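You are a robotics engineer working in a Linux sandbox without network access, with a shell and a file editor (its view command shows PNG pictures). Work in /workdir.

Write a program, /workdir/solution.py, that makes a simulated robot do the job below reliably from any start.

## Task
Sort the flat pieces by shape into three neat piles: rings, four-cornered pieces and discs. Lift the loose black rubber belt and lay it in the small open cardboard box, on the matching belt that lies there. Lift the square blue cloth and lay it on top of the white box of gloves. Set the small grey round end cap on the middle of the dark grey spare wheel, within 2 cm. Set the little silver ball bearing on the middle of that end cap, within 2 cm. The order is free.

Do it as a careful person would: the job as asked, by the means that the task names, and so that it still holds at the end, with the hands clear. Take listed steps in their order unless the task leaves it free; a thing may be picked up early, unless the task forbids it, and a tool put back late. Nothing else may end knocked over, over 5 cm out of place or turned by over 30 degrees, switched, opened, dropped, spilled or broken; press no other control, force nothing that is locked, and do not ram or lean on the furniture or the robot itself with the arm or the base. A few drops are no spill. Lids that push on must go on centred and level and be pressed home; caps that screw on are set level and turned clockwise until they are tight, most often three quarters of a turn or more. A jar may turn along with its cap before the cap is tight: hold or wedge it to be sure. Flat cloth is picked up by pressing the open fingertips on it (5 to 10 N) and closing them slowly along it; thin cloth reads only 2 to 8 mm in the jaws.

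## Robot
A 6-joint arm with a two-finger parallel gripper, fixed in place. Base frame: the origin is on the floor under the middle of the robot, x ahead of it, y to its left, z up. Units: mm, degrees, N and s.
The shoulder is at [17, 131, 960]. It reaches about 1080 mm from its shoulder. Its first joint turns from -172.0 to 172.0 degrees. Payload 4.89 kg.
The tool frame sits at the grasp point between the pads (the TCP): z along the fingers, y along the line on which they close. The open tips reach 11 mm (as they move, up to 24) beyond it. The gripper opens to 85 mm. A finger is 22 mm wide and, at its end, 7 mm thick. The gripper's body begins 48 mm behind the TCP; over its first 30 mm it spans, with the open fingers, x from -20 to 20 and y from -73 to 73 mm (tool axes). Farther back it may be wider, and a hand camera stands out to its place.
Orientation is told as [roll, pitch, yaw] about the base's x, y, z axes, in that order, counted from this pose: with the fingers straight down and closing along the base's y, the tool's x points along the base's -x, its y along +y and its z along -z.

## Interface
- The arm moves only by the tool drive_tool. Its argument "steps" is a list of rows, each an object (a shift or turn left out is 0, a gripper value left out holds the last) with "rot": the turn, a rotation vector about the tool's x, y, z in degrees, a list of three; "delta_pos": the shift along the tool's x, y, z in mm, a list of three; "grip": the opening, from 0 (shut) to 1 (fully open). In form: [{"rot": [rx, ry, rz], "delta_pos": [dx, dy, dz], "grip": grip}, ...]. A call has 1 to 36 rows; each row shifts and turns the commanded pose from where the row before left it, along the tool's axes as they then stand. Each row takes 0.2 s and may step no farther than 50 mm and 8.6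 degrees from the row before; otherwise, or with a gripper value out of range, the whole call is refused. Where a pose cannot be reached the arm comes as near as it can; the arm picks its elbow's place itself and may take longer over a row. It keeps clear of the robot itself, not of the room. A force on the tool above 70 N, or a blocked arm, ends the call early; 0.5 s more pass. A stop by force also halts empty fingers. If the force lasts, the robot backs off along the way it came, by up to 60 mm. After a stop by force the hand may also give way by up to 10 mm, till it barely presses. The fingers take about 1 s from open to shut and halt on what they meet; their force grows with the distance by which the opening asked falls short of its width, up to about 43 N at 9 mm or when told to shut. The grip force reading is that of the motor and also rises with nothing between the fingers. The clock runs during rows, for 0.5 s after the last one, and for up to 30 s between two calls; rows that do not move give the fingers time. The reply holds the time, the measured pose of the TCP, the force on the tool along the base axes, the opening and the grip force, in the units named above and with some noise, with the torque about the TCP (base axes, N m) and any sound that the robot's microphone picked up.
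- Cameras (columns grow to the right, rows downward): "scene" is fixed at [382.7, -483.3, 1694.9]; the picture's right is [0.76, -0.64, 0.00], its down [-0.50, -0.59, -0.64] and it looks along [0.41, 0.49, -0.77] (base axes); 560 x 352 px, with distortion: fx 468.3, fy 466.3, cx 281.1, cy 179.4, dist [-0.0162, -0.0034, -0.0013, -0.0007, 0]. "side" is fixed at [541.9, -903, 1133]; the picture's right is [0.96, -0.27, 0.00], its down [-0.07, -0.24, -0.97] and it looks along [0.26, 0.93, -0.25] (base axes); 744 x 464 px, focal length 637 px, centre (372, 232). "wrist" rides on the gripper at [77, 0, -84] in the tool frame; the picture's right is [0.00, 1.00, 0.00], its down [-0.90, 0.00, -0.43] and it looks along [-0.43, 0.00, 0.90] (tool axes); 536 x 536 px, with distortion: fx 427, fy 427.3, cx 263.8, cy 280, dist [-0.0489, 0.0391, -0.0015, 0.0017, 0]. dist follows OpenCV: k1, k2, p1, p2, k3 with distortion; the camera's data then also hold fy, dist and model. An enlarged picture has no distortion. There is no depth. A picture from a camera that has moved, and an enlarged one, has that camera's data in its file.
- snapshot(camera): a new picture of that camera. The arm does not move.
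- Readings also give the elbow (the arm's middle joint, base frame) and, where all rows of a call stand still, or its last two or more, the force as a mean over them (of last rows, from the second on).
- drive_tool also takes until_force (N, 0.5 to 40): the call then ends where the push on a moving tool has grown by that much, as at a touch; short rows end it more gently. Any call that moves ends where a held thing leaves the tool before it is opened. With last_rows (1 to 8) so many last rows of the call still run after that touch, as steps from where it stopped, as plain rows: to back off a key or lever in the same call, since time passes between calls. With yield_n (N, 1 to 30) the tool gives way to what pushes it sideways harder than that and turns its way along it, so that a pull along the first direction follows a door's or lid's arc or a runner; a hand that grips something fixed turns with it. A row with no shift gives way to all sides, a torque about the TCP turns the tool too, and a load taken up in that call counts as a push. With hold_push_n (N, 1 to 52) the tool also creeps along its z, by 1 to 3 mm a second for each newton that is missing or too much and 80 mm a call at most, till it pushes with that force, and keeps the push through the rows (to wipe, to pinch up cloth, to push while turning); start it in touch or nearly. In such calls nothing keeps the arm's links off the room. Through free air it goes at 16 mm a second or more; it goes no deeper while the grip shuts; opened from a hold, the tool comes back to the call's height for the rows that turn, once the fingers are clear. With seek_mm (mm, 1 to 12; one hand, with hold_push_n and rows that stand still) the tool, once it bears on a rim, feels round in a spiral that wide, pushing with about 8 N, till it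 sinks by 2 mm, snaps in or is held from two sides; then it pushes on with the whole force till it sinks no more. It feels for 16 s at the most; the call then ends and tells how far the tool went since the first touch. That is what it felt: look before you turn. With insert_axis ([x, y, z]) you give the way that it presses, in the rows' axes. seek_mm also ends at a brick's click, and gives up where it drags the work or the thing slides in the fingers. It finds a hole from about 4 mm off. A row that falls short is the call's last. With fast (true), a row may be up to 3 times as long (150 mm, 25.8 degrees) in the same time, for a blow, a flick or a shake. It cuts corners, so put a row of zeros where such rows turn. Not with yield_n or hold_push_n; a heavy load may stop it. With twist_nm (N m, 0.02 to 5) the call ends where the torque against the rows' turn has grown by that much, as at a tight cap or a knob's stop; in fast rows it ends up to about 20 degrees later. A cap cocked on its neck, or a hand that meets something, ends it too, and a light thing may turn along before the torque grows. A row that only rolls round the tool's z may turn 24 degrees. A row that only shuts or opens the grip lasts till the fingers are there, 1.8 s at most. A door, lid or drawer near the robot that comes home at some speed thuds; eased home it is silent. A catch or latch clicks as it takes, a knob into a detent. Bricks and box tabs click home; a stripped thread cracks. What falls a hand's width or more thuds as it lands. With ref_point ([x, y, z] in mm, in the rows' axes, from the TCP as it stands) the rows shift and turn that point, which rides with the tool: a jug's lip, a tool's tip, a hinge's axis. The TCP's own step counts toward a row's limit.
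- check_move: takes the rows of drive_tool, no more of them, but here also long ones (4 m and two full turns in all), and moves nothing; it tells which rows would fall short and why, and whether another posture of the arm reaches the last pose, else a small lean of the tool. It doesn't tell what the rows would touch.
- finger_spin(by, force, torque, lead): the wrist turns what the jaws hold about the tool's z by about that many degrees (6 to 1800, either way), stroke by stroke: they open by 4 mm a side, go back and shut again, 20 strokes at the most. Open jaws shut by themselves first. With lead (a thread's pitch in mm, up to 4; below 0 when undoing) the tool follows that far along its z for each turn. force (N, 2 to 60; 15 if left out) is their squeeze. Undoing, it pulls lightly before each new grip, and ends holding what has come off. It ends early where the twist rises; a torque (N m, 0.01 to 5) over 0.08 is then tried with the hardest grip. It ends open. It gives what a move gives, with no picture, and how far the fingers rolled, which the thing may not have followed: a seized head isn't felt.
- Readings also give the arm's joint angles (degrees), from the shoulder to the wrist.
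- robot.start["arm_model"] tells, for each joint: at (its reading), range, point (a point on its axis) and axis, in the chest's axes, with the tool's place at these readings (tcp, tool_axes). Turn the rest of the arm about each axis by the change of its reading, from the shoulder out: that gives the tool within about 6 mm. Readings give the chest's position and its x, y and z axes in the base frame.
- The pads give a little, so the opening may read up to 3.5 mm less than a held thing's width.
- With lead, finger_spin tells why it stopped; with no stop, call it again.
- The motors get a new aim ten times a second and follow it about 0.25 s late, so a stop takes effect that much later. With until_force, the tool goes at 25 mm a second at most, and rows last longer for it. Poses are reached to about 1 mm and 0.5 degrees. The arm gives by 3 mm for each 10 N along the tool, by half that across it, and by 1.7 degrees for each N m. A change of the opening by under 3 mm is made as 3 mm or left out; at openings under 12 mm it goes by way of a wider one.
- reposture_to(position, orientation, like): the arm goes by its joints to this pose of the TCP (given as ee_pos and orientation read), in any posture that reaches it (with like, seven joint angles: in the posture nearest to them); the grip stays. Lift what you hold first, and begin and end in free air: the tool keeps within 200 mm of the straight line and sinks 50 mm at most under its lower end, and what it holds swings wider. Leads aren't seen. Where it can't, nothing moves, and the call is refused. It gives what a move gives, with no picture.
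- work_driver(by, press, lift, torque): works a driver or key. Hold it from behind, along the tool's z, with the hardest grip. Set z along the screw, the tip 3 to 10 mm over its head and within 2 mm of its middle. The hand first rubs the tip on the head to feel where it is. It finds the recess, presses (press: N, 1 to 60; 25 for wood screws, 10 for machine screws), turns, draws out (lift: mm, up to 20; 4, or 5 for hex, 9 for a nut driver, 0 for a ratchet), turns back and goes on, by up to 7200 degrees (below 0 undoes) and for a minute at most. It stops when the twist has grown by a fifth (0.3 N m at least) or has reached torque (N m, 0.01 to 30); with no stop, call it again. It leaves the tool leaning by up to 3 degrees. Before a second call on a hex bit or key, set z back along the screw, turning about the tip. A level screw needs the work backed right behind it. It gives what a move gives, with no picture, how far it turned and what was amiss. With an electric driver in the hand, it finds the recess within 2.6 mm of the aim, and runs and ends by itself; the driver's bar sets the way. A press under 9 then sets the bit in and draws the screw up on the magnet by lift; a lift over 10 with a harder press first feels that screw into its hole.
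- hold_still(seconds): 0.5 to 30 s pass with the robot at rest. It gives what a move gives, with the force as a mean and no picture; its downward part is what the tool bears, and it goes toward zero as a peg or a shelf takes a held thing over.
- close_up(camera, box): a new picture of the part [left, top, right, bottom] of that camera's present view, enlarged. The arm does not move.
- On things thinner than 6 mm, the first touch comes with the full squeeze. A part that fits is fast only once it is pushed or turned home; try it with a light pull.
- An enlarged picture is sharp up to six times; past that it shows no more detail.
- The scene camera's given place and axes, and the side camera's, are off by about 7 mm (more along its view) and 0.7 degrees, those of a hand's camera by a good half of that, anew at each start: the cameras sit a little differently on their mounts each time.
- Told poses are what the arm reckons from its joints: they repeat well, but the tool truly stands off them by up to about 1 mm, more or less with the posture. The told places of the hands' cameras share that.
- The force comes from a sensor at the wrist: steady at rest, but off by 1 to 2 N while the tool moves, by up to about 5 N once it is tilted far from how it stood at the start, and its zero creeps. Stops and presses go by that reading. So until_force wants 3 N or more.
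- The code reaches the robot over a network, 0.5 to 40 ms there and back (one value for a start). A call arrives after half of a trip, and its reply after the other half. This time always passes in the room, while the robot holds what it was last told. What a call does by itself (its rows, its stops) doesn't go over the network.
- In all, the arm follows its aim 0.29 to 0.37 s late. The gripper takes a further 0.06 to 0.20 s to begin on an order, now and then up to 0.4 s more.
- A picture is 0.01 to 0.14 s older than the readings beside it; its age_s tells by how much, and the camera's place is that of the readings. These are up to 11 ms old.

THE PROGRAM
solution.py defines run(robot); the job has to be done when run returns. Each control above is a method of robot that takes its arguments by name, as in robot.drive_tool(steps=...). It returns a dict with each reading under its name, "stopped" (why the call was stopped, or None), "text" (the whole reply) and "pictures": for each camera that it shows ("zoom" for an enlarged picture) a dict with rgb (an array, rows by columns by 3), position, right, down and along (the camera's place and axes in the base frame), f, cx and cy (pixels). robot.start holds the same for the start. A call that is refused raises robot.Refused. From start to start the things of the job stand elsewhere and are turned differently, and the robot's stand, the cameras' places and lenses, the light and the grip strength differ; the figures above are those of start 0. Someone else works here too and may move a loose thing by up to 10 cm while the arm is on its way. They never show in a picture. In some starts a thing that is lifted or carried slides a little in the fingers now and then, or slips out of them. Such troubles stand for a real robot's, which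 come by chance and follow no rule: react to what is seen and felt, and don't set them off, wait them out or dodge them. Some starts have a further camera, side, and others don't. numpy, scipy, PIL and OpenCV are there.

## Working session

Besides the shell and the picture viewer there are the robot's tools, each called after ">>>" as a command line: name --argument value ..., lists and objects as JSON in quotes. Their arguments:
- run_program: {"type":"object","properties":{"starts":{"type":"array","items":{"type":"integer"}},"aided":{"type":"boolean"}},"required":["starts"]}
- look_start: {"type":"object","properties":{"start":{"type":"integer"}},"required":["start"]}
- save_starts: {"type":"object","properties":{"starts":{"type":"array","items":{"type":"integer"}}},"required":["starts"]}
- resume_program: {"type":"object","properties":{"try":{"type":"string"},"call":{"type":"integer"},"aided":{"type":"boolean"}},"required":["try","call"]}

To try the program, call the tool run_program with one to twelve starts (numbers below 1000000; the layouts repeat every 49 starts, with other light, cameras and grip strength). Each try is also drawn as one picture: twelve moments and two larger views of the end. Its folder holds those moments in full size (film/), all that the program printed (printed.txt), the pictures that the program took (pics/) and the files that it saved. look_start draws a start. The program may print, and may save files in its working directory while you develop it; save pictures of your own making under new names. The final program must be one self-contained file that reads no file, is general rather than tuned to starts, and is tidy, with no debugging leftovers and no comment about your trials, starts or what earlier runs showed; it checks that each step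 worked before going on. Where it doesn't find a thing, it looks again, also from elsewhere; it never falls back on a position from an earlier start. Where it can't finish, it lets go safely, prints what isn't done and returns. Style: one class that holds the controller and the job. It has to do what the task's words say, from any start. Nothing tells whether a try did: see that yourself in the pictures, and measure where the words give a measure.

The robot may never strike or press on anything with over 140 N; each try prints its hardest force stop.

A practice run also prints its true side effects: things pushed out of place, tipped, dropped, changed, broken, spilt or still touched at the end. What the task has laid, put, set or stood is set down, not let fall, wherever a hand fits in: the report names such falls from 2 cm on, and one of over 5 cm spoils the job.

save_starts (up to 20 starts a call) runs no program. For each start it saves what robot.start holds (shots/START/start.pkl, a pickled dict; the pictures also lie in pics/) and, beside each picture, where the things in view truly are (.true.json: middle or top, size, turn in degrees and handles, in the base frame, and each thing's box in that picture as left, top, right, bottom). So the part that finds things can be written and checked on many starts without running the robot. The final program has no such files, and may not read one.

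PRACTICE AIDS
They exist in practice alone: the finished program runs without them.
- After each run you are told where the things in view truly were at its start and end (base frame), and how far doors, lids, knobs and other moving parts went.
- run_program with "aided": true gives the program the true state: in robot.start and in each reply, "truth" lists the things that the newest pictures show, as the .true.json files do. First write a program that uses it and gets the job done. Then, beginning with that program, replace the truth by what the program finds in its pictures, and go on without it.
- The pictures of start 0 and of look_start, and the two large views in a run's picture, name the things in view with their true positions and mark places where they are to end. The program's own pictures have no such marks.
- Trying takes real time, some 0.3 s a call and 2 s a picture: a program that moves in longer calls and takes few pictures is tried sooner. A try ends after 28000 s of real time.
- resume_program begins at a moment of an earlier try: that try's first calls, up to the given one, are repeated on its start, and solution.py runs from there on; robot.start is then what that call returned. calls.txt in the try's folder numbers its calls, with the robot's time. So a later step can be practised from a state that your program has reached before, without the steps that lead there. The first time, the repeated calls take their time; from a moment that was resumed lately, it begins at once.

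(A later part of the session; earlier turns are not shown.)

>>> run_program --starts '[637023,686024,735025,784026,833027,882028,931029,980030,4931,9832,14733,19634]'

```text
start 637023: the program ran to its end; ended at 204 s after 122 calls; force stops 0; side effects: none; picture: runs/042_start637023/film.png
truly, at the start (base frame, mm): roll end cap middle [691.0, 272.0, 788.0], turned -65.0 degrees; spare wheel middle [660.0, 100.0, 791.0], turned 125.0 degrees; ball bearing middle [794.0, 247.0, 783.0], turned 114.0 degrees; new belt middle [875.0, 400.0, 786.0]; belt box middle [674.0, 554.0, 796.0], turned -7.0 degrees; microfibre cloth middle [682.0, -202.0, 783.0], its own corners [[562.0, -90.0, 783.0], [569.0, -314.0, 784.0], [795.0, -309.0, 783.0], [788.0, -85.0, 784.0]], 100% lying open; box of nitrile gloves middle [918.0, -160.0, 813.0], turned 7.0 degrees; brown cordless drill middle [936.0, -386.0, 916.0], turned 25.0 degrees; yellow direction slider middle [959.0, -376.0, 951.0], slid to 0.0 (shut -5.0, open 5.0)
truly, at the end (base frame, mm): roll end cap middle [660.0, 99.0, 811.0], turned -80.0 degrees; spare wheel middle [660.0, 100.0, 791.0], turned 125.0 degrees; ball bearing middle [660.0, 99.0, 822.0], turned 109.0 degrees; new belt middle [677.0, 552.0, 804.0]; belt box middle [674.0, 554.0, 796.0], turned -7.0 degrees; microfibre cloth middle [913.0, -158.0, 855.0], its own corners [[936.0, -138.0, 849.0], [791.0, -109.0, 848.0], [800.0, -165.0, 848.0], [942.0, -189.0, 849.0]], 56% lying open; box of nitrile gloves middle [918.0, -160.0, 813.0], turned 7.0 degrees; drill clutch ring middle [1002.0, -356.0, 978.0], turned to 60.0 degrees (shut 0.0, open 120.0); drill chuck middle [1031.0, -342.0, 978.0], turned to 0.0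 degrees (shut 0.0, open 360.0); yellow direction slider middle [959.0, -376.0, 951.0], slid to 0.0 (shut -5.0, open 5.0); drill trigger middle [973.0, -369.0, 934.0], slid to -0.0 (shut 0.0, open 8.0); brown cordless drill middle [936.0, -386.0, 916.0], turned 25.0 degrees; brown-band battery middle [955.0, -377.0, 811.0], turned 25.0 degrees; black pen torch middle [1136.0, -200.0, 791.0], turned -90.0 degrees
truly, parts that move: yellow direction slider slides from -5 (shut) to 5 (open) mm: 0 at the start, 0 to 0 on the way, 0 at the end; worn bristle barrel turns from 0 (shut) to 360 (open) degrees: -0 at the start, -0 to -0 on the way, -0 at the end; white height cam turns from 0 (shut) to 180 (open) degrees: 0 at the start, 0 to 0 on the way, 0 at the end; belt box lid turns from 0 (shut) to 150 (open) degrees: 150 at the start, 150 to 150 on the way, 150 at the end; west vacuum wheel turns from 0 (shut) to 360 (open) degrees: -0 at the start, -0 to -0 on the way, -0 at the end; drill clutch ring turns from 0 (shut) to 120 (open) degrees: 60 at the start, 60 to 60 on the way, 60 at the end; drill chuck turns from 0 (shut) to 360 (open) degrees: 0 at the start, 0 to 0 on the way, 0 at the end; drill trigger slides from 0 (shut) to 8 (open) mm: -0 at the start, -0 to -0 on the way, -0 at the end
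All four steps are done and checked.

start 686024: the program ran to its end; ended at 204 s after 122 calls; force stops 0; side effects: none; picture: runs/042_start686024/film.png
truly, at the start (base frame, mm): roll end cap middle [786.0, 27.0, 788.0], turned -118.0 degrees; spare wheel middle [904.0, 73.0, 791.0], turned 11.0 degrees; ball bearing middle [704.0, 79.0, 783.0], turned -153.0 degrees; new belt middle [875.0, 400.0, 786.0]; belt box middle [726.0, 349.0, 796.0], turned -125.0 degrees; microfibre cloth middle [682.0, -202.0, 783.0], its own corners [[562.0, -90.0, 783.0], [569.0, -314.0, 784.0], [795.0, -309.0, 783.0], [788.0, -85.0, 784.0]], 100% lying open; box of nitrile gloves middle [917.0, -119.0, 813.0], turned 171.0 degrees; belt box lid middle [824.0, 282.0, 845.0], turned to 150.0 degrees (shut 0.0, open 150.0); boxed belt middle [726.0, 349.0, 790.0]
truly, at the end (base frame, mm): roll end cap middle [903.0, 73.0, 811.0], turned -85.0 degrees; spare wheel middle [904.0, 73.0, 791.0], turned 11.0 degrees; ball bearing middle [903.0, 73.0, 822.0], turned -153.0 degrees; new belt middle [726.0, 354.0, 802.0]; belt box middle [726.0, 349.0, 796.0], turned -124.0 degrees; microfibre cloth middle [913.0, -110.0, 853.0], its own corners [[948.0, -115.0, 849.0], [817.0, -24.0, 828.0], [800.0, -102.0, 870.0], [922.0, -153.0, 852.0]], 57% lying open; box of nitrile gloves middle [917.0, -119.0, 813.0], turned 171.0 degrees; drill clutch ring middle [1002.0, -356.0, 978.0], turned to 60.0 degrees (shut 0.0, open 120.0); drill chuck middle [1031.0, -342.0, 978.0], turned to 0.0 degrees (shut 0.0, open 360.0); drill trigger middle [973.0, -369.0, 934.0], slid to -0.0 (shut 0.0, open 8.0); brown cordless drill middle [936.0, -386.0, 916.0], turned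 25.0 degrees; sole plate screw middle [1062.0, -6.0, 828.0], turned -90.0 degrees; sole plate screw middle [1120.0, 3.0, 852.0], turned -90.0 degrees; brown-band battery middle [955.0, -377.0, 811.0], turned 25.0 degrees; black pen torch middle [1136.0, -200.0, 791.0], turned -90.0 degrees; worn bristle barrel middle [1086.0, 141.0, 820.0], turned to -0.0 degrees (shut 0.0, open 360.0)
truly, parts that move: belt box lid turns from 0 (shut) to 150 (open) degrees: 150 at the start, 150 to 150 on the way, 150 at the end; worn bristle barrel turns from 0 (shut) to 360 (open) degrees: -0 at the start, -0 to -0 on the way, -0 at the end; white height cam turns from 0 (shut) to 180 (open) degrees: 0 at the start, 0 to 0 on the way, 0 at the end; new bristle barrel turns from 0 (shut) to 360 (open) degrees: 0 at the start, 0 to 0 on the way, 0 at the end; drill trigger slides from 0 (shut) to 8 (open) mm: -0 at the start, -0 to -0 on the way, -0 at the end; east vacuum wheel turns from 0 (shut) to 360 (open) degrees: 0 at the start, 0 to 0 on the way, 0 at the end; drill clutch ring turns from 0 (shut) to 120 (open) degrees: 60 at the start, 60 to 60 on the way, 60 at the end; drill chuck turns from 0 (shut) to 360 (open) degrees: 0 at the start, 0 to 0 on the way, 0 at the end
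All four steps are done and checked.

start 735025: the program ran to its end; ended at 197 s after 125 calls; force stops 0; side effects: none; picture: runs/042_start735025/film.png
truly, at the start (base frame, mm): roll end cap middle [671.0, 28.0, 788.0], turned 167.0 degrees; spare wheel middle [952.0, 65.0, 791.0], turned -168.0 degrees; ball bearing middle [737.0, -49.0, 783.0], turned -38.0 degrees; new belt middle [925.0, 350.0, 786.0]; belt box middle [671.0, 341.0, 796.0], turned -20.0 degrees; microfibre cloth middle [732.0, -252.0, 783.0], its own corners [[612.0, -140.0, 783.0], [618.0, -364.0, 784.0], [845.0, -359.0, 783.0], [838.0, -135.0, 784.0]], 100% lying open; box of nitrile gloves middle [975.0, -268.0, 813.0], turned 1.0 degrees; belt box lid middle [712.0, 452.0, 845.0], turned to 150.0 degrees (shut 0.0, open 150.0); boxed belt middle [671.0, 341.0, 790.0]
truly, at the end (base frame, mm): roll end cap middle [951.0, 64.0, 811.0], turned -176.0 degrees; spare wheel middle [952.0, 65.0, 791.0], turned -168.0 degrees; ball bearing middle [951.0, 65.0, 822.0], turned -33.0 degrees; new belt middle [674.0, 339.0, 804.0]; belt box middle [671.0, 341.0, 796.0], turned -20.0 degrees; microfibre cloth middle [973.0, -264.0, 855.0], its own corners [[996.0, -246.0, 849.0], [859.0, -199.0, 844.0], [866.0, -251.0, 849.0], [1008.0, -298.0, 849.0]], 57% lying open; box of nitrile gloves middle [975.0, -268.0, 813.0], turned 1.0 degrees; drill clutch ring middle [1052.0, -406.0, 978.0], turned to 60.0 degrees (shut 0.0, open 120.0); yellow direction slider middle [1009.0, -426.0, 951.0], slid to 0.0 (shut -5.0, open 5.0); brown cordless drill middle [986.0, -437.0, 916.0], turned 25.0 degrees; drill chuck middle [1081.0, -393.0, 978.0], turned to 0.0 degrees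 (shut 0.0, open 360.0); drill trigger middle [1023.0, -420.0, 934.0], slid to -0.0 (shut 0.0, open 8.0); brown-band battery middle [1005.0, -428.0, 811.0], turned 25.0 degrees; sole plate screw middle [1112.0, -56.0, 828.0], turned -90.0 degrees; sole plate screw middle [1170.0, -47.0, 852.0], turned -90.0 degrees; black pen torch middle [1186.0, -250.0, 791.0], turned -90.0 degrees
truly, parts that move: belt box lid turns from 0 (shut) to 150 (open) degrees: 150 at the start, 150 to 150 on the way, 150 at the end; worn bristle barrel turns from 0 (shut) to 360 (open) degrees: -0 at the start, -0 to -0 on the way, -0 at the end; white height cam turns from 0 (shut) to 180 (open) degrees: 0 at the start, 0 to 0 on the way, 0 at the end; west vacuum wheel turns from 0 (shut) to 360 (open) degrees: -0 at the start, -0 to -0 on the way, -0 at the end; east vacuum wheel turns from 0 (shut) to 360 (open) degrees: 0 at the start, 0 to 0 on the way, 0 at the end; yellow direction slider slides from -5 (shut) to 5 (open) mm: 0 at the start, 0 to 0 on the way, 0 at the end; drill trigger slides from 0 (shut) to 8 (open) mm: -0 at the start, -0 to -0 on the way, -0 at the end; drill clutch ring turns from 0 (shut) to 120 (open) degrees: 60 at the start, 60 to 60 on the way, 60 at the end
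All four steps are done and checked.

start 784026: the program ran to its end; ended at 203 s after 122 calls; force stops 0; side effects: none; picture: runs/042_start784026/film.png
truly, at the start (base frame, mm): roll end cap middle [613.0, 36.0, 788.0], turned -132.0 degrees; spare wheel middle [788.0, 256.0, 791.0], turned 87.0 degrees; ball bearing middle [707.0, 22.0, 783.0], turned 47.0 degrees; new belt middle [875.0, 400.0, 786.0]; belt box middle [645.0, 416.0, 796.0], turned -51.0 degrees; microfibre cloth middle [682.0, -202.0, 783.0], its own corners [[562.0, -90.0, 783.0], [568.0, -314.0, 784.0], [795.0, -309.0, 783.0], [788.0, -85.0, 784.0]], 100% lying open; box of nitrile gloves middle [926.0, -179.0, 813.0], turned 84.0 degrees
truly, at the end (base frame, mm): roll end cap middle [786.0, 256.0, 811.0], turned -161.0 degrees; spare wheel middle [788.0, 256.0, 791.0], turned 87.0 degrees; ball bearing middle [787.0, 256.0, 822.0], turned 66.0 degrees; new belt middle [645.0, 410.0, 801.0]; belt box middle [645.0, 416.0, 796.0], turned -51.0 degrees; microfibre cloth middle [931.0, -179.0, 845.0], its own corners [[958.0, -153.0, 849.0], [855.0, -63.0, 815.0], [831.0, -281.0, 826.0], [970.0, -179.0, 849.0]], 68% lying open; box of nitrile gloves middle [926.0, -179.0, 813.0], turned 84.0 degrees; drill clutch ring middle [1002.0, -356.0, 978.0], turned to 60.0 degrees (shut 0.0, open 120.0); drill chuck middle [1031.0, -343.0, 978.0], turned to 0.0 degrees (shut 0.0, open 360.0); yellow direction slider middle [959.0, -376.0, 951.0], slid to 0.0 (shut -5.0, open 5.0); drill trigger middle [973.0, -370.0, 934.0], slid to -0.0 (shut 0.0, open 8.0); brown cordless drill middle [936.0, -387.0, 916.0], turned 25.0 degrees; sole plate screw middle [1062.0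, -6.0, 828.0], turned -90.0 degrees; brown-band battery middle [955.0, -378.0, 811.0], turned 25.0 degrees; black pen torch middle [1136.0, -200.0, 791.0], turned -90.0 degrees
truly, parts that move: belt box lid turns from 0 (shut) to 150 (open) degrees: 150 at the start, 150 to 150 on the way, 150 at the end; worn bristle barrel turns from 0 (shut) to 360 (open) degrees: -0 at the start, -0 to -0 on the way, -0 at the end; white height cam turns from 0 (shut) to 180 (open) degrees: 0 at the start, 0 to 0 on the way, 0 at the end; west vacuum wheel turns from 0 (shut) to 360 (open) degrees: -0 at the start, -0 to -0 on the way, -0 at the end; yellow direction slider slides from -5 (shut) to 5 (open) mm: 0 at the start, 0 to 0 on the way, 0 at the end; drill trigger slides from 0 (shut) to 8 (open) mm: -0 at the start, -0 to -0 on the way, -0 at the end; drill clutch ring turns from 0 (shut) to 120 (open) degrees: 60 at the start, 60 to 60 on the way, 60 at the end; drill chuck turns from 0 (shut) to 360 (open) degrees: 0 at the start, 0 to 0 on the way, 0 at the end
All four steps are done and checked.

start 833027: the program ran to its end; ended at 207 s after 122 calls; force stops 0; side effects: none; picture: runs/042_start833027/film.png
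truly, at the start (base frame, mm): roll end cap middle [776.0, 219.0, 788.0], turned -31.0 degrees; spare wheel middle [976.0, 273.0, 791.0], turned 90.0 degrees; ball bearing middle [758.0, 38.0, 783.0], turned 120.0 degrees; new belt middle [875.0, 400.0, 786.0]; belt box middle [600.0, 522.0, 796.0], turned 159.0 degrees; microfibre cloth middle [682.0, -202.0, 783.0], its own corners [[562.0, -90.0, 783.0], [568.0, -314.0, 784.0], [795.0, -309.0, 783.0], [788.0, -85.0, 784.0]], 100% lying open; box of nitrile gloves middle [908.0, -135.0, 813.0], turned 68.0 degrees; belt box lid middle [558.0, 411.0, 845.0], turned to 150.0 degrees (shut 0.0, open 150.0); boxed belt middle [600.0, 522.0, 790.0]
truly, at the end (base frame, mm): roll end cap middle [975.0, 272.0, 811.0], turned -73.0 degrees; spare wheel middle [976.0, 273.0, 791.0], turned 90.0 degrees; ball bearing middle [977.0, 272.0, 822.0], turned 136.0 degrees; new belt middle [602.0, 519.0, 804.0]; belt box middle [600.0, 522.0, 796.0], turned 159.0 degrees; microfibre cloth middle [903.0, -132.0, 850.0], its own corners [[939.0, -119.0, 849.0], [835.0, -60.0, 801.0], [826.0, -99.0, 807.0], [912.0, -171.0, 848.0]], 50% lying open; box of nitrile gloves middle [908.0, -135.0, 813.0], turned 68.0 degrees; drill clutch ring middle [1002.0, -356.0, 978.0], turned to 60.0 degrees (shut 0.0, open 120.0); drill chuck middle [1031.0, -343.0, 978.0], turned to 0.0 degrees (shut 0.0, open 360.0); drill trigger middle [973.0, -370.0, 934.0], slid to -0.0 (shut 0.0, open 8.0); brown cordless drill middle [936.0, -387.0, 916.0], turned 25.0 degrees; sole plate screw middle [1062.0, -6.0, 828.0], turned -90.0 degrees; brown-band battery middle [955.0, -378.0, 811.0], turned 25.0 degrees; black pen torch middle [1136.0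, -200.0, 791.0], turned -90.0 degrees
truly, parts that move: belt box lid turns from 0 (shut) to 150 (open) degrees: 150 at the start, 150 to 150 on the way, 150 at the end; worn bristle barrel turns from 0 (shut) to 360 (open) degrees: -0 at the start, -0 to -0 on the way, -0 at the end; white height cam turns from 0 (shut) to 180 (open) degrees: 0 at the start, 0 to 0 on the way, 0 at the end; west vacuum wheel turns from 0 (shut) to 360 (open) degrees: -0 at the start, -0 to -0 on the way, -0 at the end; grey recline pedal turns from 0 (shut) to -14 (open) degrees: 0 at the start, 0 to 0 on the way, 0 at the end; east vacuum wheel turns from 0 (shut) to 360 (open) degrees: 0 at the start, 0 to 0 on the way, 0 at the end; drill trigger slides from 0 (shut) to 8 (open) mm: -0 at the start, -0 to -0 on the way, -0 at the end; drill clutch ring turns from 0 (shut) to 120 (open) degrees: 60 at the start, 60 to 60 on the way, 60 at the end
All four steps are done and checked.

start 882028: the program ran to its end; ended at 202 s after 122 calls; force stops 0; side effects: none; picture: runs/042_start882028/film.png
truly, at the start (base frame, mm): roll end cap middle [813.0, 380.0, 788.0], turned 83.0 degrees; spare wheel middle [890.0, 40.0, 791.0], turned 88.0 degrees; ball bearing middle [641.0, -56.0, 783.0], turned 161.0 degrees; new belt middle [925.0, 400.0, 786.0]; belt box middle [666.0, 467.0, 796.0], turned 67.0 degrees; microfibre cloth middle [732.0, -202.0, 783.0], its own corners [[612.0, -90.0, 783.0], [618.0, -314.0, 784.0], [845.0, -309.0, 783.0], [838.0, -85.0, 784.0]], 100% lying open; box of nitrile gloves middle [950.0, -150.0, 813.0], turned -90.0 degrees; belt box lid middle [557.0, 514.0, 845.0], turned to 150.0 degrees (shut 0.0, open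 150.0); boxed belt middle [666.0, 467.0, 790.0]
truly, at the end (base frame, mm): roll end cap middle [888.0, 40.0, 811.0], turned 93.0 degrees; spare wheel middle [890.0, 40.0, 791.0], turned 88.0 degrees; ball bearing middle [888.0, 40.0, 822.0], turned 160.0 degrees; new belt middle [669.0, 465.0, 804.0]; belt box middle [666.0, 467.0, 796.0], turned 67.0 degrees; microfibre cloth middle [947.0, -149.0, 850.0], its own corners [[975.0, -117.0, 849.0], [858.0, -102.0, 802.0], [864.0, -149.0, 810.0], [976.0, -181.0, 849.0]], 51% lying open; box of nitrile gloves middle [950.0, -150.0, 813.0], turned -90.0 degrees; drill clutch ring middle [1052.0, -356.0, 978.0], turned to 60.0 degrees (shut 0.0, open 120.0); yellow direction slider middle [1009.0, -376.0, 951.0], slid to 0.0 (shut -5.0, open 5.0); drill chuck middle [1081.0, -343.0, 978.0], turned to 0.0 degrees (shut 0.0, open 360.0); brown cordless drill middle [986.0, -387.0, 916.0], turned 25.0 degrees; sole plate screw middle [1112.0, -6.0, 828.0], turned -90.0 degrees; brown-band battery middle [1005.0, -378.0, 811.0], turned 25.0 degrees; black pen torch middle [1186.0, -200.0, 791.0], turned -90.0 degrees
truly, parts that move: belt box lid turns from 0 (shut) to 150 (open) degrees: 150 at the start, 150 to 150 on the way, 150 at the end; worn bristle barrel turns from 0 (shut) to 360 (open) degrees: -0 at the start, -0 to -0 on the way, -0 at the end; white height cam turns from 0 (shut) to 180 (open) degrees: 0 at the start, 0 to 0 on the way, 0 at the end; west vacuum wheel turns from 0 (shut) to 360 (open) degrees: -0 at the start, -0 to -0 on the way, -0 at the end; drill chuck turns from 0 (shut) to 360 (open) degrees: 0 at the start, 0 to 0 on the way, 0 at the end; drill clutch ring turns from 0 (shut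) to 120 (open) degrees: 60 at the start, 60 to 60 on the way, 60 at the end; east vacuum wheel turns from 0 (shut) to 360 (open) degrees: 0 at the start, 0 to 0 on the way, 0 at the end; yellow direction slider slides from -5 (shut) to 5 (open) mm: 0 at the start, 0 to 0 on the way, 0 at the end
All four steps are done and checked.

start 931029: the program ran to its end; ended at 208 s after 122 calls; force stops 0; side effects: none; picture: runs/042_start931029/film.png
truly, at the start (base frame, mm): roll end cap middle [565.0, 164.0, 788.0], turned 34.0 degrees; spare wheel middle [941.0, 211.0, 791.0], turned 79.0 degrees; ball bearing middle [579.0, -72.0, 783.0], turned 126.0 degrees; new belt middle [875.0, 350.0, 786.0]; belt box middle [807.0, 500.0, 796.0], turned -76.0 degrees; microfibre cloth middle [682.0, -252.0, 783.0], its own corners [[562.0, -140.0, 783.0], [568.0, -364.0, 784.0], [795.0, -359.0, 783.0], [788.0, -135.0, 784.0]], 100% lying open; box of nitrile gloves middle [919.0, -113.0, 813.0], turned 2.0 degrees
truly, at the end (base frame, mm): roll end cap middle [939.0, 211.0, 811.0], turned 14.0 degrees; spare wheel middle [941.0, 211.0, 791.0], turned 79.0 degrees; ball bearing middle [939.0, 211.0, 822.0], turned 138.0 degrees; new belt middle [804.0, 500.0, 804.0]; belt box middle [807.0, 500.0, 796.0], turned -76.0 degrees; microfibre cloth middle [914.0, -110.0, 855.0], its own corners [[933.0, -94.0, 849.0], [796.0, -63.0, 846.0], [803.0, -107.0, 849.0], [938.0, -149.0, 849.0]], 54% lying open; box of nitrile gloves middle [919.0, -113.0, 813.0], turned 2.0 degrees; sole plate screw middle [1062.0, -56.0, 828.0], turned -90.0 degrees; drill clutch ring middle [1002.0, -406.0, 978.0], turned to 60.0 degrees (shut 0.0, open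 120.0); drill chuck middle [1031.0, -393.0, 978.0], turned to 0.0 degrees (shut 0.0, open 360.0); sole plate screw middle [1120.0, -47.0, 852.0], turned -90.0 degrees; yellow direction slider middle [959.0, -426.0, 951.0], slid to 0.0 (shut -5.0, open 5.0); drill trigger middle [973.0, -420.0, 934.0], slid to -0.0 (shut 0.0, open 8.0); brown cordless drill middle [936.0, -437.0, 916.0], turned 25.0 degrees; worn bristle barrel middle [1086.0, 91.0, 820.0], turned to -0.0 degrees (shut 0.0, open 360.0); sole plate screw middle [1120.0, 138.0, 851.0], turned -90.0 degrees
truly, parts that move: belt box lid turns from 0 (shut) to 150 (open) degrees: 150 at the start, 150 to 150 on the way, 150 at the end; worn bristle barrel turns from 0 (shut) to 360 (open) degrees: -0 at the start, -0 to -0 on the way, -0 at the end; white height cam turns from 0 (shut) to 180 (open) degrees: 0 at the start, 0 to 0 on the way, 0 at the end; new bristle barrel turns from 0 (shut) to 360 (open) degrees: 0 at the start, 0 to 0 on the way, 0 at the end; west vacuum wheel turns from 0 (shut) to 360 (open) degrees: -0 at the start, -0 to -0 on the way, -0 at the end; grey recline pedal turns from 0 (shut) to -14 (open) degrees: 0 at the start, 0 to 0 on the way, 0 at the end; yellow direction slider slides from -5 (shut) to 5 (open) mm: 0 at the start, 0 to 0 on the way, 0 at the end; drill trigger slides from 0 (shut) to 8 (open) mm: -0 at the start, -0 to -0 on the way, -0 at the end
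All four steps are done and checked.

start 980030: the program ran to its end; ended at 203 s after 122 calls; force stops 0; side effects: none; picture: runs/042_start980030/film.png
truly, at the start (base frame, mm): roll end cap middle [581.0, 172.0, 788.0], turned 78.0 degrees; spare wheel middle [711.0, 182.0, 791.0], turned 157.0 degrees; ball bearing middle [664.0, 27.0, 783.0], turned -30.0 degrees; new belt middle [825.0, 400.0, 786.0]; belt box middle [541.0, 546.0, 796.0], turned 176.0 degrees; microfibre cloth middle [632.0, -202.0, 783.0], its own corners [[512.0, -90.0, 783.0], [518.0, -314.0, 784.0], [745.0, -309.0, 783.0], [738.0, -85.0, 784.0]], 100% lying open; box of nitrile gloves middle [906.0, -132.0, 813.0], turned -87.0 degrees; brown cordless drill middle [886.0, -387.0, 916.0], turned 25.0 degrees; drill trigger middle [923.0, -370.0, 934.0], slid to -0.0 (shut 0.0, open 8.0); drill clutch ring middle [952.0, -356.0, 978.0], turned to 60.0 degrees (shut 0.0, open 120.0); brown-band battery middle [905.0, -378.0, 811.0], turned 25.0 degrees; drill chuck middle [981.0, -343.0, 978.0], turned to 0.0 degrees (shut 0.0, open 360.0)
truly, at the end (base frame, mm): roll end cap middle [710.0, 181.0, 811.0], turned 106.0 degrees; spare wheel middle [711.0, 182.0, 791.0], turned 157.0 degrees; ball bearing middle [710.0, 181.0, 822.0], turned -6.0 degrees; new belt middle [544.0, 542.0, 801.0]; belt box middle [541.0, 546.0, 796.0], turned 176.0 degrees; microfibre cloth middle [906.0, -134.0, 847.0], its own corners [[930.0, -109.0, 849.0], [808.0, -79.0, 807.0], [823.0, -221.0, 811.0], [932.0, -150.0, 849.0]], 62% lying open; box of nitrile gloves middle [906.0, -132.0, 813.0], turned -87.0 degrees; drill clutch ring middle [952.0, -356.0, 978.0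], turned to 60.0 degrees (shut 0.0, open 120.0); drill chuck middle [981.0, -343.0, 978.0], turned to 0.0 degrees (shut 0.0, open 360.0); drill trigger middle [923.0, -370.0, 934.0], slid to -0.0 (shut 0.0, open 8.0); brown cordless drill middle [886.0, -387.0, 916.0], turned 25.0 degrees; sole plate screw middle [1012.0, -6.0, 828.0], turned -90.0 degrees; brown-band battery middle [905.0, -378.0, 811.0], turned 25.0 degrees; black pen torch middle [1086.0, -200.0, 791.0], turned -90.0 degrees; worn bristle barrel middle [1036.0, 141.0, 820.0], turned to -0.0 degrees (shut 0.0, open 360.0)
truly, parts that move: drill trigger slides from 0 (shut) to 8 (open) mm: -0 at the start, -0 to -0 on the way, -0 at the end; drill clutch ring turns from 0 (shut) to 120 (open) degrees: 60 at the start, 60 to 60 on the way, 60 at the end; drill chuck turns from 0 (shut) to 360 (open) degrees: 0 at the start, 0 to 0 on the way, 0 at the end; yellow direction slider slides from -5 (shut) to 5 (open) mm: 0 at the start, 0 to 0 on the way, 0 at the end; belt box lid turns from 0 (shut) to 150 (open) degrees: 150 at the start, 150 to 150 on the way, 150 at the end; worn bristle barrel turns from 0 (shut) to 360 (open) degrees: -0 at the start, -0 to -0 on the way, -0 at the end; white height cam turns from 0 (shut) to 180 (open) degrees: 0 at the start, 0 to 0 on the way, 0 at the end; west vacuum wheel turns from 0 (shut) to 360 (open) degrees: -0 at the start, -0 to -0 on the way, -0 at the end
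All four steps are done and checked.

start 4931: the program ran to its end; ended at 206 s after 122 calls; force stops 0; side effects: none; picture: runs/042_start4931/film.png
truly, at the start (base frame, mm): roll end cap middle [752.0, -19.0, 788.0], turned -62.0 degrees; spare wheel middle [943.0, 119.0, 791.0], turned 85.0 degrees; ball bearing middle [737.0, 83.0, 783.0], turned -104.0 degrees; new belt middle [925.0, 350.0, 786.0]; belt box middle [815.0, 498.0, 796.0], turned -179.0 degrees; microfibre cloth middle [732.0, -252.0, 783.0], its own corners [[612.0, -140.0, 783.0], [618.0, -364.0, 784.0], [845.0, -359.0, 783.0], [838.0, -135.0, 784.0]], 100% lying open; box of nitrile gloves middle [991.0, -271.0, 813.0], turned -8.0 degrees
truly, at the end (base frame, mm): roll end cap middle [942.0, 119.0, 811.0], turned -82.0 degrees; spare wheel middle [943.0, 119.0, 791.0], turned 85.0 degrees; ball bearing middle [942.0, 119.0, 822.0], turned -107.0 degrees; new belt middle [818.0, 496.0, 804.0]; belt box middle [815.0, 498.0, 796.0], turned -179.0 degrees; microfibre cloth middle [991.0, -267.0, 855.0], its own corners [[1010.0, -253.0, 849.0], [885.0, -192.0, 845.0], [890.0, -232.0, 849.0], [1021.0, -306.0, 849.0]], 56% lying open; box of nitrile gloves middle [991.0, -271.0, 813.0], turned -8.0 degrees; drill clutch ring middle [1052.0, -406.0, 978.0], turned to 60.0 degrees (shut 0.0, open 120.0); yellow direction slider middle [1009.0, -426.0, 951.0], slid to 0.0 (shut -5.0, open 5.0); drill chuck middle [1081.0, -393.0, 978.0], turned to 0.0 degrees (shut 0.0, open 360.0); brown cordless drill middle [986.0, -437.0, 916.0], turned 25.0 degrees; drill trigger middle [1023.0, -420.0, 934.0], slid to -0.0 (shut 0.0, open 8.0); brown-band battery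 middle [1005.0, -428.0, 811.0], turned 25.0 degrees; sole plate screw middle [1112.0, -56.0, 828.0], turned -90.0 degrees; sole plate screw middle [1170.0, -47.0, 852.0], turned -90.0 degrees; black pen torch middle [1186.0, -250.0, 791.0], turned -90.0 degrees
truly, parts that move: belt box lid turns from 0 (shut) to 150 (open) degrees: 150 at the start, 150 to 150 on the way, 150 at the end; worn bristle barrel turns from 0 (shut) to 360 (open) degrees: -0 at the start, -0 to -0 on the way, -0 at the end; new bristle barrel turns from 0 (shut) to 360 (open) degrees: 0 at the start, 0 to 0 on the way, 0 at the end; white height cam turns from 0 (shut) to 180 (open) degrees: 0 at the start, 0 to 0 on the way, 0 at the end; east vacuum wheel turns from 0 (shut) to 360 (open) degrees: 0 at the start, 0 to 0 on the way, 0 at the end; yellow direction slider slides from -5 (shut) to 5 (open) mm: 0 at the start, 0 to 0 on the way, 0 at the end; drill trigger slides from 0 (shut) to 8 (open) mm: -0 at the start, -0 to -0 on the way, -0 at the end; drill clutch ring turns from 0 (shut) to 120 (open) degrees: 60 at the start, 60 to 60 on the way, 60 at the end
All four steps are done and checked.

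start 9832: the program ran to its end; ended at 202 s after 122 calls; force stops 0; side effects: none; picture: runs/042_start9832/film.png
truly, at the start (base frame, mm): roll end cap middle [655.0, 111.0, 788.0], turned -172.0 degrees; spare wheel middle [881.0, 281.0, 791.0], turned -179.0 degrees; ball bearing middle [791.0, 232.0, 783.0], turned 99.0 degrees; new belt middle [925.0, 400.0, 786.0]; belt box middle [860.0, 566.0, 796.0], turned -118.0 degrees; microfibre cloth middle [732.0, -202.0, 783.0], its own corners [[612.0, -90.0, 783.0], [618.0, -314.0, 784.0], [845.0, -309.0, 783.0], [838.0, -85.0, 784.0]], 100% lying open; box of nitrile gloves middle [925.0, -112.0, 813.0], turned 89.0 degrees
truly, at the end (base frame, mm): roll end cap middle [879.0, 280.0, 811.0], turned -161.0 degrees; spare wheel middle [881.0, 281.0, 791.0], turned -179.0 degrees; ball bearing middle [880.0, 279.0, 822.0], turned 102.0 degrees; new belt middle [862.0, 562.0, 804.0]; belt box middle [860.0, 566.0, 796.0], turned -118.0 degrees; microfibre cloth middle [924.0, -112.0, 851.0], its own corners [[951.0, -81.0, 849.0], [832.0, -67.0, 805.0], [836.0, -111.0, 813.0], [946.0, -149.0, 849.0]], 51% lying open; box of nitrile gloves middle [925.0, -112.0, 813.0], turned 89.0 degrees; drill clutch ring middle [1052.0, -356.0, 978.0], turned to 60.0 degrees (shut 0.0, open 120.0); drill chuck middle [1081.0, -343.0, 978.0], turned to 0.0 degrees (shut 0.0, open 360.0); brown cordless drill middle [986.0, -387.0, 916.0], turned 25.0 degrees; drill trigger middle [1023.0, -370.0, 934.0], slid to -0.0 (shut 0.0, open 8.0); sole plate screw middle [1112.0, -6.0, 828.0], turned -90.0 degrees; sole plate screw middle [1170.0, 3.0, 852.0], turned -90.0 degrees; brown-band battery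 middle [1005.0, -378.0, 811.0], turned 25.0 degrees
truly, parts that move: belt box lid turns from 0 (shut) to 150 (open) degrees: 150 at the start, 150 to 150 on the way, 150 at the end; worn bristle barrel turns from 0 (shut) to 360 (open) degrees: -0 at the start, -0 to -0 on the way, -0 at the end; new bristle barrel turns from 0 (shut) to 360 (open) degrees: 0 at the start, 0 to 0 on the way, 0 at the end; white height cam turns from 0 (shut) to 180 (open) degrees: 0 at the start, 0 to 0 on the way, 0 at the end; west vacuum wheel turns from 0 (shut) to 360 (open) degrees: -0 at the start, -0 to -0 on the way, -0 at the end; drill trigger slides from 0 (shut) to 8 (open) mm: -0 at the start, -0 to -0 on the way, -0 at the end; drill clutch ring turns from 0 (shut) to 120 (open) degrees: 60 at the start, 60 to 60 on the way, 60 at the end; drill chuck turns from 0 (shut) to 360 (open) degrees: 0 at the start, 0 to 0 on the way, 0 at the end
All four steps are done and checked.

start 14733: the program ran to its end; ended at 210 s after 122 calls; force stops 0; side effects: none; picture: runs/042_start14733/film.png
truly, at the start (base frame, mm): roll end cap middle [622.0, 331.0, 788.0], turned 179.0 degrees; spare wheel middle [947.0, 148.0, 791.0], turned -47.0 degrees; ball bearing middle [601.0, 283.0, 783.0], turned 170.0 degrees; new belt middle [875.0, 450.0, 786.0]; belt box middle [681.0, 705.0, 796.0], turned -153.0 degrees; microfibre cloth middle [682.0, -152.0, 783.0], its own corners [[562.0, -40.0, 783.0], [569.0, -264.0, 784.0], [795.0, -259.0, 783.0], [788.0, -35.0, 784.0]], 100% lying open; box of nitrile gloves middle [912.0, -163.0, 813.0], turned 0.0 degrees; brown cordless drill middle [936.0, -336.0, 916.0], turned 25.0 degrees
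truly, at the end (base frame, mm): roll end cap middle [945.0, 147.0, 811.0], turned 99.0 degrees; spare wheel middle [947.0, 148.0, 791.0], turned -47.0 degrees; ball bearing middle [945.0, 147.0, 822.0], turned 150.0 degrees; new belt middle [679.0, 700.0, 800.0]; belt box middle [681.0, 705.0, 796.0], turned -153.0 degrees; microfibre cloth middle [905.0, -161.0, 855.0], its own corners [[929.0, -136.0, 849.0], [789.0, -111.0, 851.0], [797.0, -137.0, 852.0], [929.0, -199.0, 849.0]], 53% lying open; box of nitrile gloves middle [912.0, -163.0, 813.0], turned 0.0 degrees; drill clutch ring middle [1002.0, -306.0, 978.0], turned to 60.0 degrees (shut 0.0, open 120.0); yellow direction slider middle [959.0, -326.0, 951.0], slid to 0.0 (shut -5.0, open 5.0); drill chuck middle [1031.0, -292.0, 978.0], turned to 0.0 degrees (shut 0.0, open 360.0); brown cordless drill middle [936.0, -336.0, 916.0], turned 25.0 degrees; brown-band battery middle [955.0, -327.0, 811.0], turned 25.0 degrees; sole plate screw middle [1062.0, 44.0, 828.0], turned -90.0 degrees; sole plate screw middle [1120.0, 53.0, 852.0], turned -90.0 degrees; black pen torch middle [1136.0, -150.0, 791.0], turned -90.0 degrees; piece of grit middle [909.0, -448.0, 782.0], turned -90.0 degrees
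truly, parts that move: belt box lid turns from 0 (shut) to 150 (open) degrees: 150 at the start, 150 to 150 on the way, 150 at the end; worn bristle barrel turns from 0 (shut) to 360 (open) degrees: -0 at the start, -0 to -0 on the way, -0 at the end; white height cam turns from 0 (shut) to 180 (open) degrees: 0 at the start, 0 to 0 on the way, 0 at the end; west vacuum wheel turns from 0 (shut) to 360 (open) degrees: -0 at the start, -0 to -0 on the way, -0 at the end; new bristle barrel turns from 0 (shut) to 360 (open) degrees: 0 at the start, 0 to 0 on the way, 0 at the end; east vacuum wheel turns from 0 (shut) to 360 (open) degrees: 0 at the start, 0 to 0 on the way, 0 at the end; yellow direction slider slides from -5 (shut) to 5 (open) mm: 0 at the start, 0 to 0 on the way, 0 at the end; drill clutch ring turns from 0 (shut) to 120 (open) degrees: 60 at the start, 60 to 60 on the way, 60 at the end
All four steps are done and checked.

start 19634: the program ran to its end; ended at 202 s after 122 calls; force stops 0; side effects: none; picture: runs/042_start19634/film.png
truly, at the start (base frame, mm): roll end cap middle [790.0, 359.0, 788.0], turned 110.0 degrees; spare wheel middle [954.0, 113.0, 791.0], turned 59.0 degrees; ball bearing middle [807.0, -12.0, 783.0], turned 53.0 degrees; new belt middle [925.0, 350.0, 786.0]; belt box middle [774.0, 560.0, 796.0], turned 163.0 degrees; microfibre cloth middle [732.0, -252.0, 783.0], its own corners [[612.0, -140.0, 783.0], [618.0, -364.0, 784.0], [845.0, -359.0, 783.0], [838.0, -135.0, 784.0]], 100% lying open; box of nitrile gloves middle [976.0, -213.0, 813.0], turned -164.0 degrees
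truly, at the end (base frame, mm): roll end cap middle [950.0, 112.0, 811.0], turned 7.0 degrees; spare wheel middle [954.0, 113.0, 791.0], turned 59.0 degrees; ball bearing middle [951.0, 112.0, 822.0], turned 60.0 degrees; new belt middle [772.0, 554.0, 804.0]; belt box middle [774.0, 560.0, 796.0], turned 163.0 degrees; microfibre cloth middle [972.0, -212.0, 854.0], its own corners [[994.0, -189.0, 849.0], [844.0, -181.0, 848.0], [864.0, -244.0, 850.0], [1013.0, -250.0, 851.0]], 59% lying open; box of nitrile gloves middle [976.0, -213.0, 813.0], turned -164.0 degrees; drill clutch ring middle [1052.0, -406.0, 978.0], turned to 60.0 degrees (shut 0.0, open 120.0); yellow direction slider middle [1009.0, -426.0, 951.0], slid to 0.0 (shut -5.0, open 5.0); drill chuck middle [1081.0, -393.0, 978.0], turned to 0.0 degrees (shut 0.0, open 360.0); brown cordless drill middle [986.0, -437.0, 916.0], turned 25.0 degrees; drill trigger middle [1023.0, -420.0, 934.0], slid to -0.0 (shut 0.0, open 8.0); sole plate screw middle [1112.0, -56.0, 828.0], turned -90.0 degrees; brown-band battery middle [1005.0, -428.0, 811.0], turned 25.0 degrees; black pen torch middle [1186.0, -250.0, 791.0], turned -90.0 degrees
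truly, parts that move: belt box lid turns from 0 (shut) to 150 (open) degrees: 150 at the start, 149.5 to 150 on the way, 149.5 at the end; worn bristle barrel turns from 0 (shut) to 360 (open) degrees: -0 at the start, -0 to -0 on the way, -0 at the end; white height cam turns from 0 (shut) to 180 (open) degrees: 0 at the start, 0 to 0 on the way, 0 at the end; west vacuum wheel turns from 0 (shut) to 360 (open) degrees: -0 at the start, -0 to -0 on the way, -0 at the end; new bristle barrel turns from 0 (shut) to 360 (open) degrees: 0 at the start, 0 to 0 on the way, 0 at the end; east vacuum wheel turns from 0 (shut) to 360 (open) degrees: 0 at the start, 0 to 0 on the way, 0 at the end; yellow direction slider slides from -5 (shut) to 5 (open) mm: 0 at the start, 0 to 0 on the way, 0 at the end; drill trigger slides from 0 (shut) to 8 (open) mm: -0 at the start, -0 to -0 on the way, -0 at the end
All four steps are done and checked.
```

>>> run_program --starts '[34335,39236,44137,53938]'

```text
start 34335: the program ran to its end; ended at 204 s after 122 calls; force stops 0; side effects: none; picture: runs/043_start34335/film.png
truly, at the start (base frame, mm): roll end cap middle [666.0, 338.0, 788.0], turned 56.0 degrees; spare wheel middle [853.0, 188.0, 791.0], turned -118.0 degrees; ball bearing middle [676.0, 276.0, 783.0], turned 149.0 degrees; new belt middle [925.0, 450.0, 786.0]; belt box middle [686.0, 643.0, 796.0], turned -93.0 degrees; microfibre cloth middle [732.0, -152.0, 783.0], its own corners [[612.0, -40.0, 783.0], [619.0, -264.0, 784.0], [845.0, -259.0, 783.0], [838.0, -35.0, 784.0]], 100% lying open; box of nitrile gloves middle [980.0, -113.0, 813.0], turned 155.0 degrees
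truly, at the end (base frame, mm): roll end cap middle [851.0, 187.0, 811.0], turned 14.0 degrees; spare wheel middle [853.0, 188.0, 791.0], turned -118.0 degrees; ball bearing middle [851.0, 187.0, 822.0], turned 147.0 degrees; new belt middle [687.0, 639.0, 804.0]; belt box middle [686.0, 643.0, 796.0], turned -93.0 degrees; microfibre cloth middle [976.0, -112.0, 855.0], its own corners [[1009.0, -111.0, 849.0], [896.0, -12.0, 852.0], [884.0, -49.0, 853.0], [984.0, -153.0, 849.0]], 55% lying open; box of nitrile gloves middle [980.0, -113.0, 813.0], turned 155.0 degrees; drill clutch ring middle [1052.0, -306.0, 978.0], turned to 60.0 degrees (shut 0.0, open 120.0); yellow direction slider middle [1009.0, -326.0, 951.0], slid to 0.0 (shut -5.0, open 5.0); drill chuck middle [1081.0, -292.0, 978.0], turned to 0.0 degrees (shut 0.0, open 360.0); brown cordless drill middle [986.0, -336.0, 916.0], turned 25.0 degrees; drill trigger middle [1023.0, -319.0, 934.0], slid to -0.0 (shut 0.0, open 8.0); sole plate screw middle [1112.0, 44.0, 828.0], turned -90.0 degrees; brown-band battery middle [1005.0, -327.0, 811.0], turned 25.0 degrees; black pen torch middle [1186.0, -150.0, 791.0], turned -90.0 degrees
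truly, parts that move: belt box lid turns from 0 (shut) to 150 (open) degrees: 150 at the start, 150 to 150 on the way, 150 at the end; worn bristle barrel turns from 0 (shut) to 360 (open) degrees: -0 at the start, -0 to -0 on the way, -0 at the end; white height cam turns from 0 (shut) to 180 (open) degrees: 0 at the start, 0 to 0 on the way, 0 at the end; west vacuum wheel turns from 0 (shut) to 360 (open) degrees: -0 at the start, -0 to -0 on the way, -0 at the end; drill clutch ring turns from 0 (shut) to 120 (open) degrees: 60 at the start, 60 to 60 on the way, 60 at the end; drill chuck turns from 0 (shut) to 360 (open) degrees: 0 at the start, 0 to 0 on the way, 0 at the end; yellow direction slider slides from -5 (shut) to 5 (open) mm: 0 at the start, 0 to 0 on the way, 0 at the end; drill trigger slides from 0 (shut) to 8 (open) mm: -0 at the start, -0 to -0 on the way, -0 at the end
All four steps are done and checked.

start 39236: the program ran to its end; ended at 196 s after 122 calls; force stops 0; side effects: none; picture: runs/043_start39236/film.png
truly, at the start (base frame, mm): roll end cap middle [558.0, 291.0, 788.0], turned -156.0 degrees; spare wheel middle [824.0, 172.0, 791.0], turned -43.0 degrees; ball bearing middle [809.0, 73.0, 783.0], turned 68.0 degrees; new belt middle [875.0, 450.0, 786.0]; belt box middle [712.0, 391.0, 796.0], turned -101.0 degrees; microfibre cloth middle [682.0, -152.0, 783.0], its own corners [[562.0, -40.0, 783.0], [569.0, -264.0, 784.0], [795.0, -259.0, 783.0], [788.0, -35.0, 784.0]], 100% lying open; box of nitrile gloves middle [921.0, -36.0, 813.0], turned -83.0 degrees; boxed belt middle [712.0, 391.0, 790.0]
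truly, at the end (base frame, mm): roll end cap middle [822.0, 171.0, 811.0], turned -167.0 degrees; spare wheel middle [824.0, 172.0, 791.0], turned -43.0 degrees; ball bearing middle [823.0, 171.0, 822.0], turned 81.0 degrees; new belt middle [711.0, 394.0, 804.0]; belt box middle [712.0, 391.0, 796.0], turned -101.0 degrees; microfibre cloth middle [920.0, -36.0, 850.0], its own corners [[945.0, 1.0, 849.0], [825.0, 4.0, 803.0], [831.0, -53.0, 812.0], [950.0, -66.0, 848.0]], 52% lying open; box of nitrile gloves middle [921.0, -36.0, 813.0], turned -83.0 degrees; drill clutch ring middle [1002.0, -306.0, 978.0], turned to 60.0 degrees (shut 0.0, open 120.0); drill chuck middle [1031.0, -292.0, 978.0], turned to 0.0 degrees (shut 0.0, open 360.0); sole plate screw middle [1062.0, 44.0, 828.0], turned -90.0 degrees; drill trigger middle [973.0, -319.0, 934.0], slid to -0.0 (shut 0.0, open 8.0); brown cordless drill middle [936.0, -336.0, 916.0], turned 25.0 degrees; sole plate screw middle [1120.0, 53.0, 852.0], turned -90.0 degrees; worn bristle barrel middle [1086.0, 191.0, 820.0], turned to -0.0 degrees (shut 0.0, open 360.0); brown-band battery middle [955.0, -327.0, 811.0], turned 25.0 degrees; black pen torch middle [1136.0, -150.0, 791.0], turned -90.0 degrees
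truly, parts that move: belt box lid turns from 0 (shut) to 150 (open) degrees: 150 at the start, 150 to 150 on the way, 150 at the end; worn bristle barrel turns from 0 (shut) to 360 (open) degrees: -0 at the start, -0 to -0 on the way, -0 at the end; white height cam turns from 0 (shut) to 180 (open) degrees: 0 at the start, 0 to 0 on the way, 0 at the end; new bristle barrel turns from 0 (shut) to 360 (open) degrees: 0 at the start, 0 to 0 on the way, 0 at the end; drill trigger slides from 0 (shut) to 8 (open) mm: -0 at the start, -0 to -0 on the way, -0 at the end; drill clutch ring turns from 0 (shut) to 120 (open) degrees: 60 at the start, 60 to 60 on the way, 60 at the end; drill chuck turns from 0 (shut) to 360 (open) degrees: 0 at the start, 0 to 0 on the way, 0 at the end; yellow direction slider slides from -5 (shut) to 5 (open) mm: 0 at the start, 0 to 0 on the way, 0 at the end
All four steps are done and checked.

start 44137: the program ran to its end; ended at 201 s after 122 calls; force stops 0; side effects: none; picture: runs/043_start44137/film.png
truly, at the start (base frame, mm): roll end cap middle [676.0, 261.0, 788.0], turned 119.0 degrees; spare wheel middle [903.0, 221.0, 791.0], turned 14.0 degrees; ball bearing middle [754.0, 27.0, 783.0], turned 8.0 degrees; new belt middle [825.0, 400.0, 786.0]; belt box middle [722.0, 600.0, 796.0], turned 144.0 degrees; microfibre cloth middle [632.0, -202.0, 783.0], its own corners [[512.0, -90.0, 783.0], [519.0, -314.0, 784.0], [745.0, -309.0, 783.0], [738.0, -85.0, 784.0]], 100% lying open; box of nitrile gloves middle [881.0, -108.0, 813.0], turned 110.0 degrees
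truly, at the end (base frame, mm): roll end cap middle [901.0, 221.0, 811.0], turned 105.0 degrees; spare wheel middle [903.0, 221.0, 791.0], turned 14.0 degrees; ball bearing middle [901.0, 221.0, 822.0], turned 38.0 degrees; new belt middle [721.0, 597.0, 804.0]; belt box middle [722.0, 600.0, 796.0], turned 144.0 degrees; microfibre cloth middle [876.0, -110.0, 850.0], its own corners [[892.0, -67.0, 849.0], [779.0, -89.0, 798.0], [792.0, -159.0, 809.0], [911.0, -137.0, 849.0]], 53% lying open; box of nitrile gloves middle [881.0, -108.0, 813.0], turned 110.0 degrees; drill clutch ring middle [952.0, -356.0, 978.0], turned to 60.0 degrees (shut 0.0, open 120.0); drill chuck middle [981.0, -342.0, 978.0], turned to 0.0 degrees (shut 0.0, open 360.0); drill trigger middle [923.0, -369.0, 934.0], slid to -0.0 (shut 0.0, open 8.0); brown cordless drill middle [886.0, -386.0, 916.0], turned 25.0 degrees; sole plate screw middle [1012.0, -6.0, 828.0], turned -90.0 degrees; sole plate screw middle [1070.0, 3.0, 852.0], turned -90.0 degrees; brown-band battery middle [905.0, -377.0, 811.0], turned 25.0 degrees; black pen torch middle [1086.0, -200.0, 791.0], turned -90.0 degrees; worn bristle barrel middle [1036.0, 141.0, 820.0], turned to -0.0 degrees (shut 0.0, open 360.0)
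truly, parts that move: belt box lid turns from 0 (shut) to 150 (open) degrees: 150 at the start, 150 to 150 on the way, 150 at the end; drill trigger slides from 0 (shut) to 8 (open) mm: -0 at the start, -0 to -0 on the way, -0 at the end; drill clutch ring turns from 0 (shut) to 120 (open) degrees: 60 at the start, 60 to 60 on the way, 60 at the end; yellow direction slider slides from -5 (shut) to 5 (open) mm: 0 at the start, 0 to 0 on the way, 0 at the end; worn bristle barrel turns from 0 (shut) to 360 (open) degrees: -0 at the start, -0 to -0 on the way, -0 at the end; white height cam turns from 0 (shut) to 180 (open) degrees: 0 at the start, 0 to 0 on the way, 0 at the end; new bristle barrel turns from 0 (shut) to 360 (open) degrees: 0 at the start, 0 to 0 on the way, 0 at the end; west vacuum wheel turns from 0 (shut) to 360 (open) degrees: -0 at the start, -0 to -0 on the way, -0 at the end
All four steps are done and checked.

start 53938: the program ran to its end; ended at 196 s after 122 calls; force stops 0; side effects: none; picture: runs/043_start53938/film.png
truly, at the start (base frame, mm): roll end cap middle [694.0, 104.0, 788.0], turned 30.0 degrees; spare wheel middle [607.0, 217.0, 791.0], turned 174.0 degrees; ball bearing middle [749.0, 24.0, 783.0], turned -44.0 degrees; new belt middle [825.0, 400.0, 786.0]; belt box middle [749.0, 573.0, 796.0], turned -66.0 degrees; microfibre cloth middle [632.0, -202.0, 783.0], its own corners [[512.0, -90.0, 783.0], [518.0, -314.0, 784.0], [745.0, -309.0, 783.0], [738.0, -85.0, 784.0]], 100% lying open; box of nitrile gloves middle [858.0, -138.0, 813.0], turned -98.0 degrees
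truly, at the end (base frame, mm): roll end cap middle [605.0, 216.0, 811.0], turned 21.0 degrees; spare wheel middle [607.0, 217.0, 791.0], turned 174.0 degrees; ball bearing middle [606.0, 215.0, 822.0], turned -22.0 degrees; new belt middle [746.0, 573.0, 804.0]; belt box middle [749.0, 573.0, 796.0], turned -66.0 degrees; microfibre cloth middle [856.0, -137.0, 851.0], its own corners [[882.0, -112.0, 849.0], [765.0, -85.0, 807.0], [764.0, -121.0, 815.0], [874.0, -173.0, 848.0]], 51% lying open; box of nitrile gloves middle [858.0, -138.0, 813.0], turned -98.0 degrees; drill clutch ring middle [952.0, -356.0, 978.0], turned to 60.0 degrees (shut 0.0, open 120.0); drill chuck middle [981.0, -343.0, 978.0], turned to 0.0 degrees (shut 0.0, open 360.0); yellow direction slider middle [909.0, -376.0, 951.0], slid to 0.0 (shut -5.0, open 5.0); drill trigger middle [923.0, -370.0, 934.0], slid to -0.0 (shut 0.0, open 8.0); brown cordless drill middle [886.0, -387.0, 916.0], turned 25.0 degrees; brown-band battery middle [905.0, -378.0, 811.0], turned 25.0 degrees; black pen torch middle [1086.0, -200.0, 791.0], turned -90.0 degrees
truly, parts that move: drill trigger slides from 0 (shut) to 8 (open) mm: -0 at the start, -0 to -0 on the way, -0 at the end; drill clutch ring turns from 0 (shut) to 120 (open) degrees: 60 at the start, 60 to 60 on the way, 60 at the end; yellow direction slider slides from -5 (shut) to 5 (open) mm: 0 at the start, 0 to 0 on the way, 0 at the end; worn bristle barrel turns from 0 (shut) to 360 (open) degrees: -0 at the start, -0 to -0 on the way, -0 at the end; belt box lid turns from 0 (shut) to 150 (open) degrees: 150 at the start, 150 to 150 on the way, 150 at the end; white height cam turns from 0 (shut) to 180 (open) degrees: 0 at the start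, 0 to 0 on the way, 0 at the end; new bristle barrel turns from 0 (shut) to 360 (open) degrees: 0 at the start, 0 to 0 on the way, 0 at the end; drill chuck turns from 0 (shut) to 360 (open) degrees: 0 at the start, 0 to 0 on the way, 0 at the end
All four steps are done and checked.
```

```bash
cd /workdir; md5sum solution.py; cp solution.py src_v3/solution_final.py; python -c "print([(n,n%49) for n in (34335,39236,44137,53938,24539,29441)])"
```

```text
5505ebe542b7070e28467e4a85a378fd  solution.py
[(34335, 35), (39236, 36), (44137, 37), (53938, 38), (24539, 39), (29441, 41)]
```

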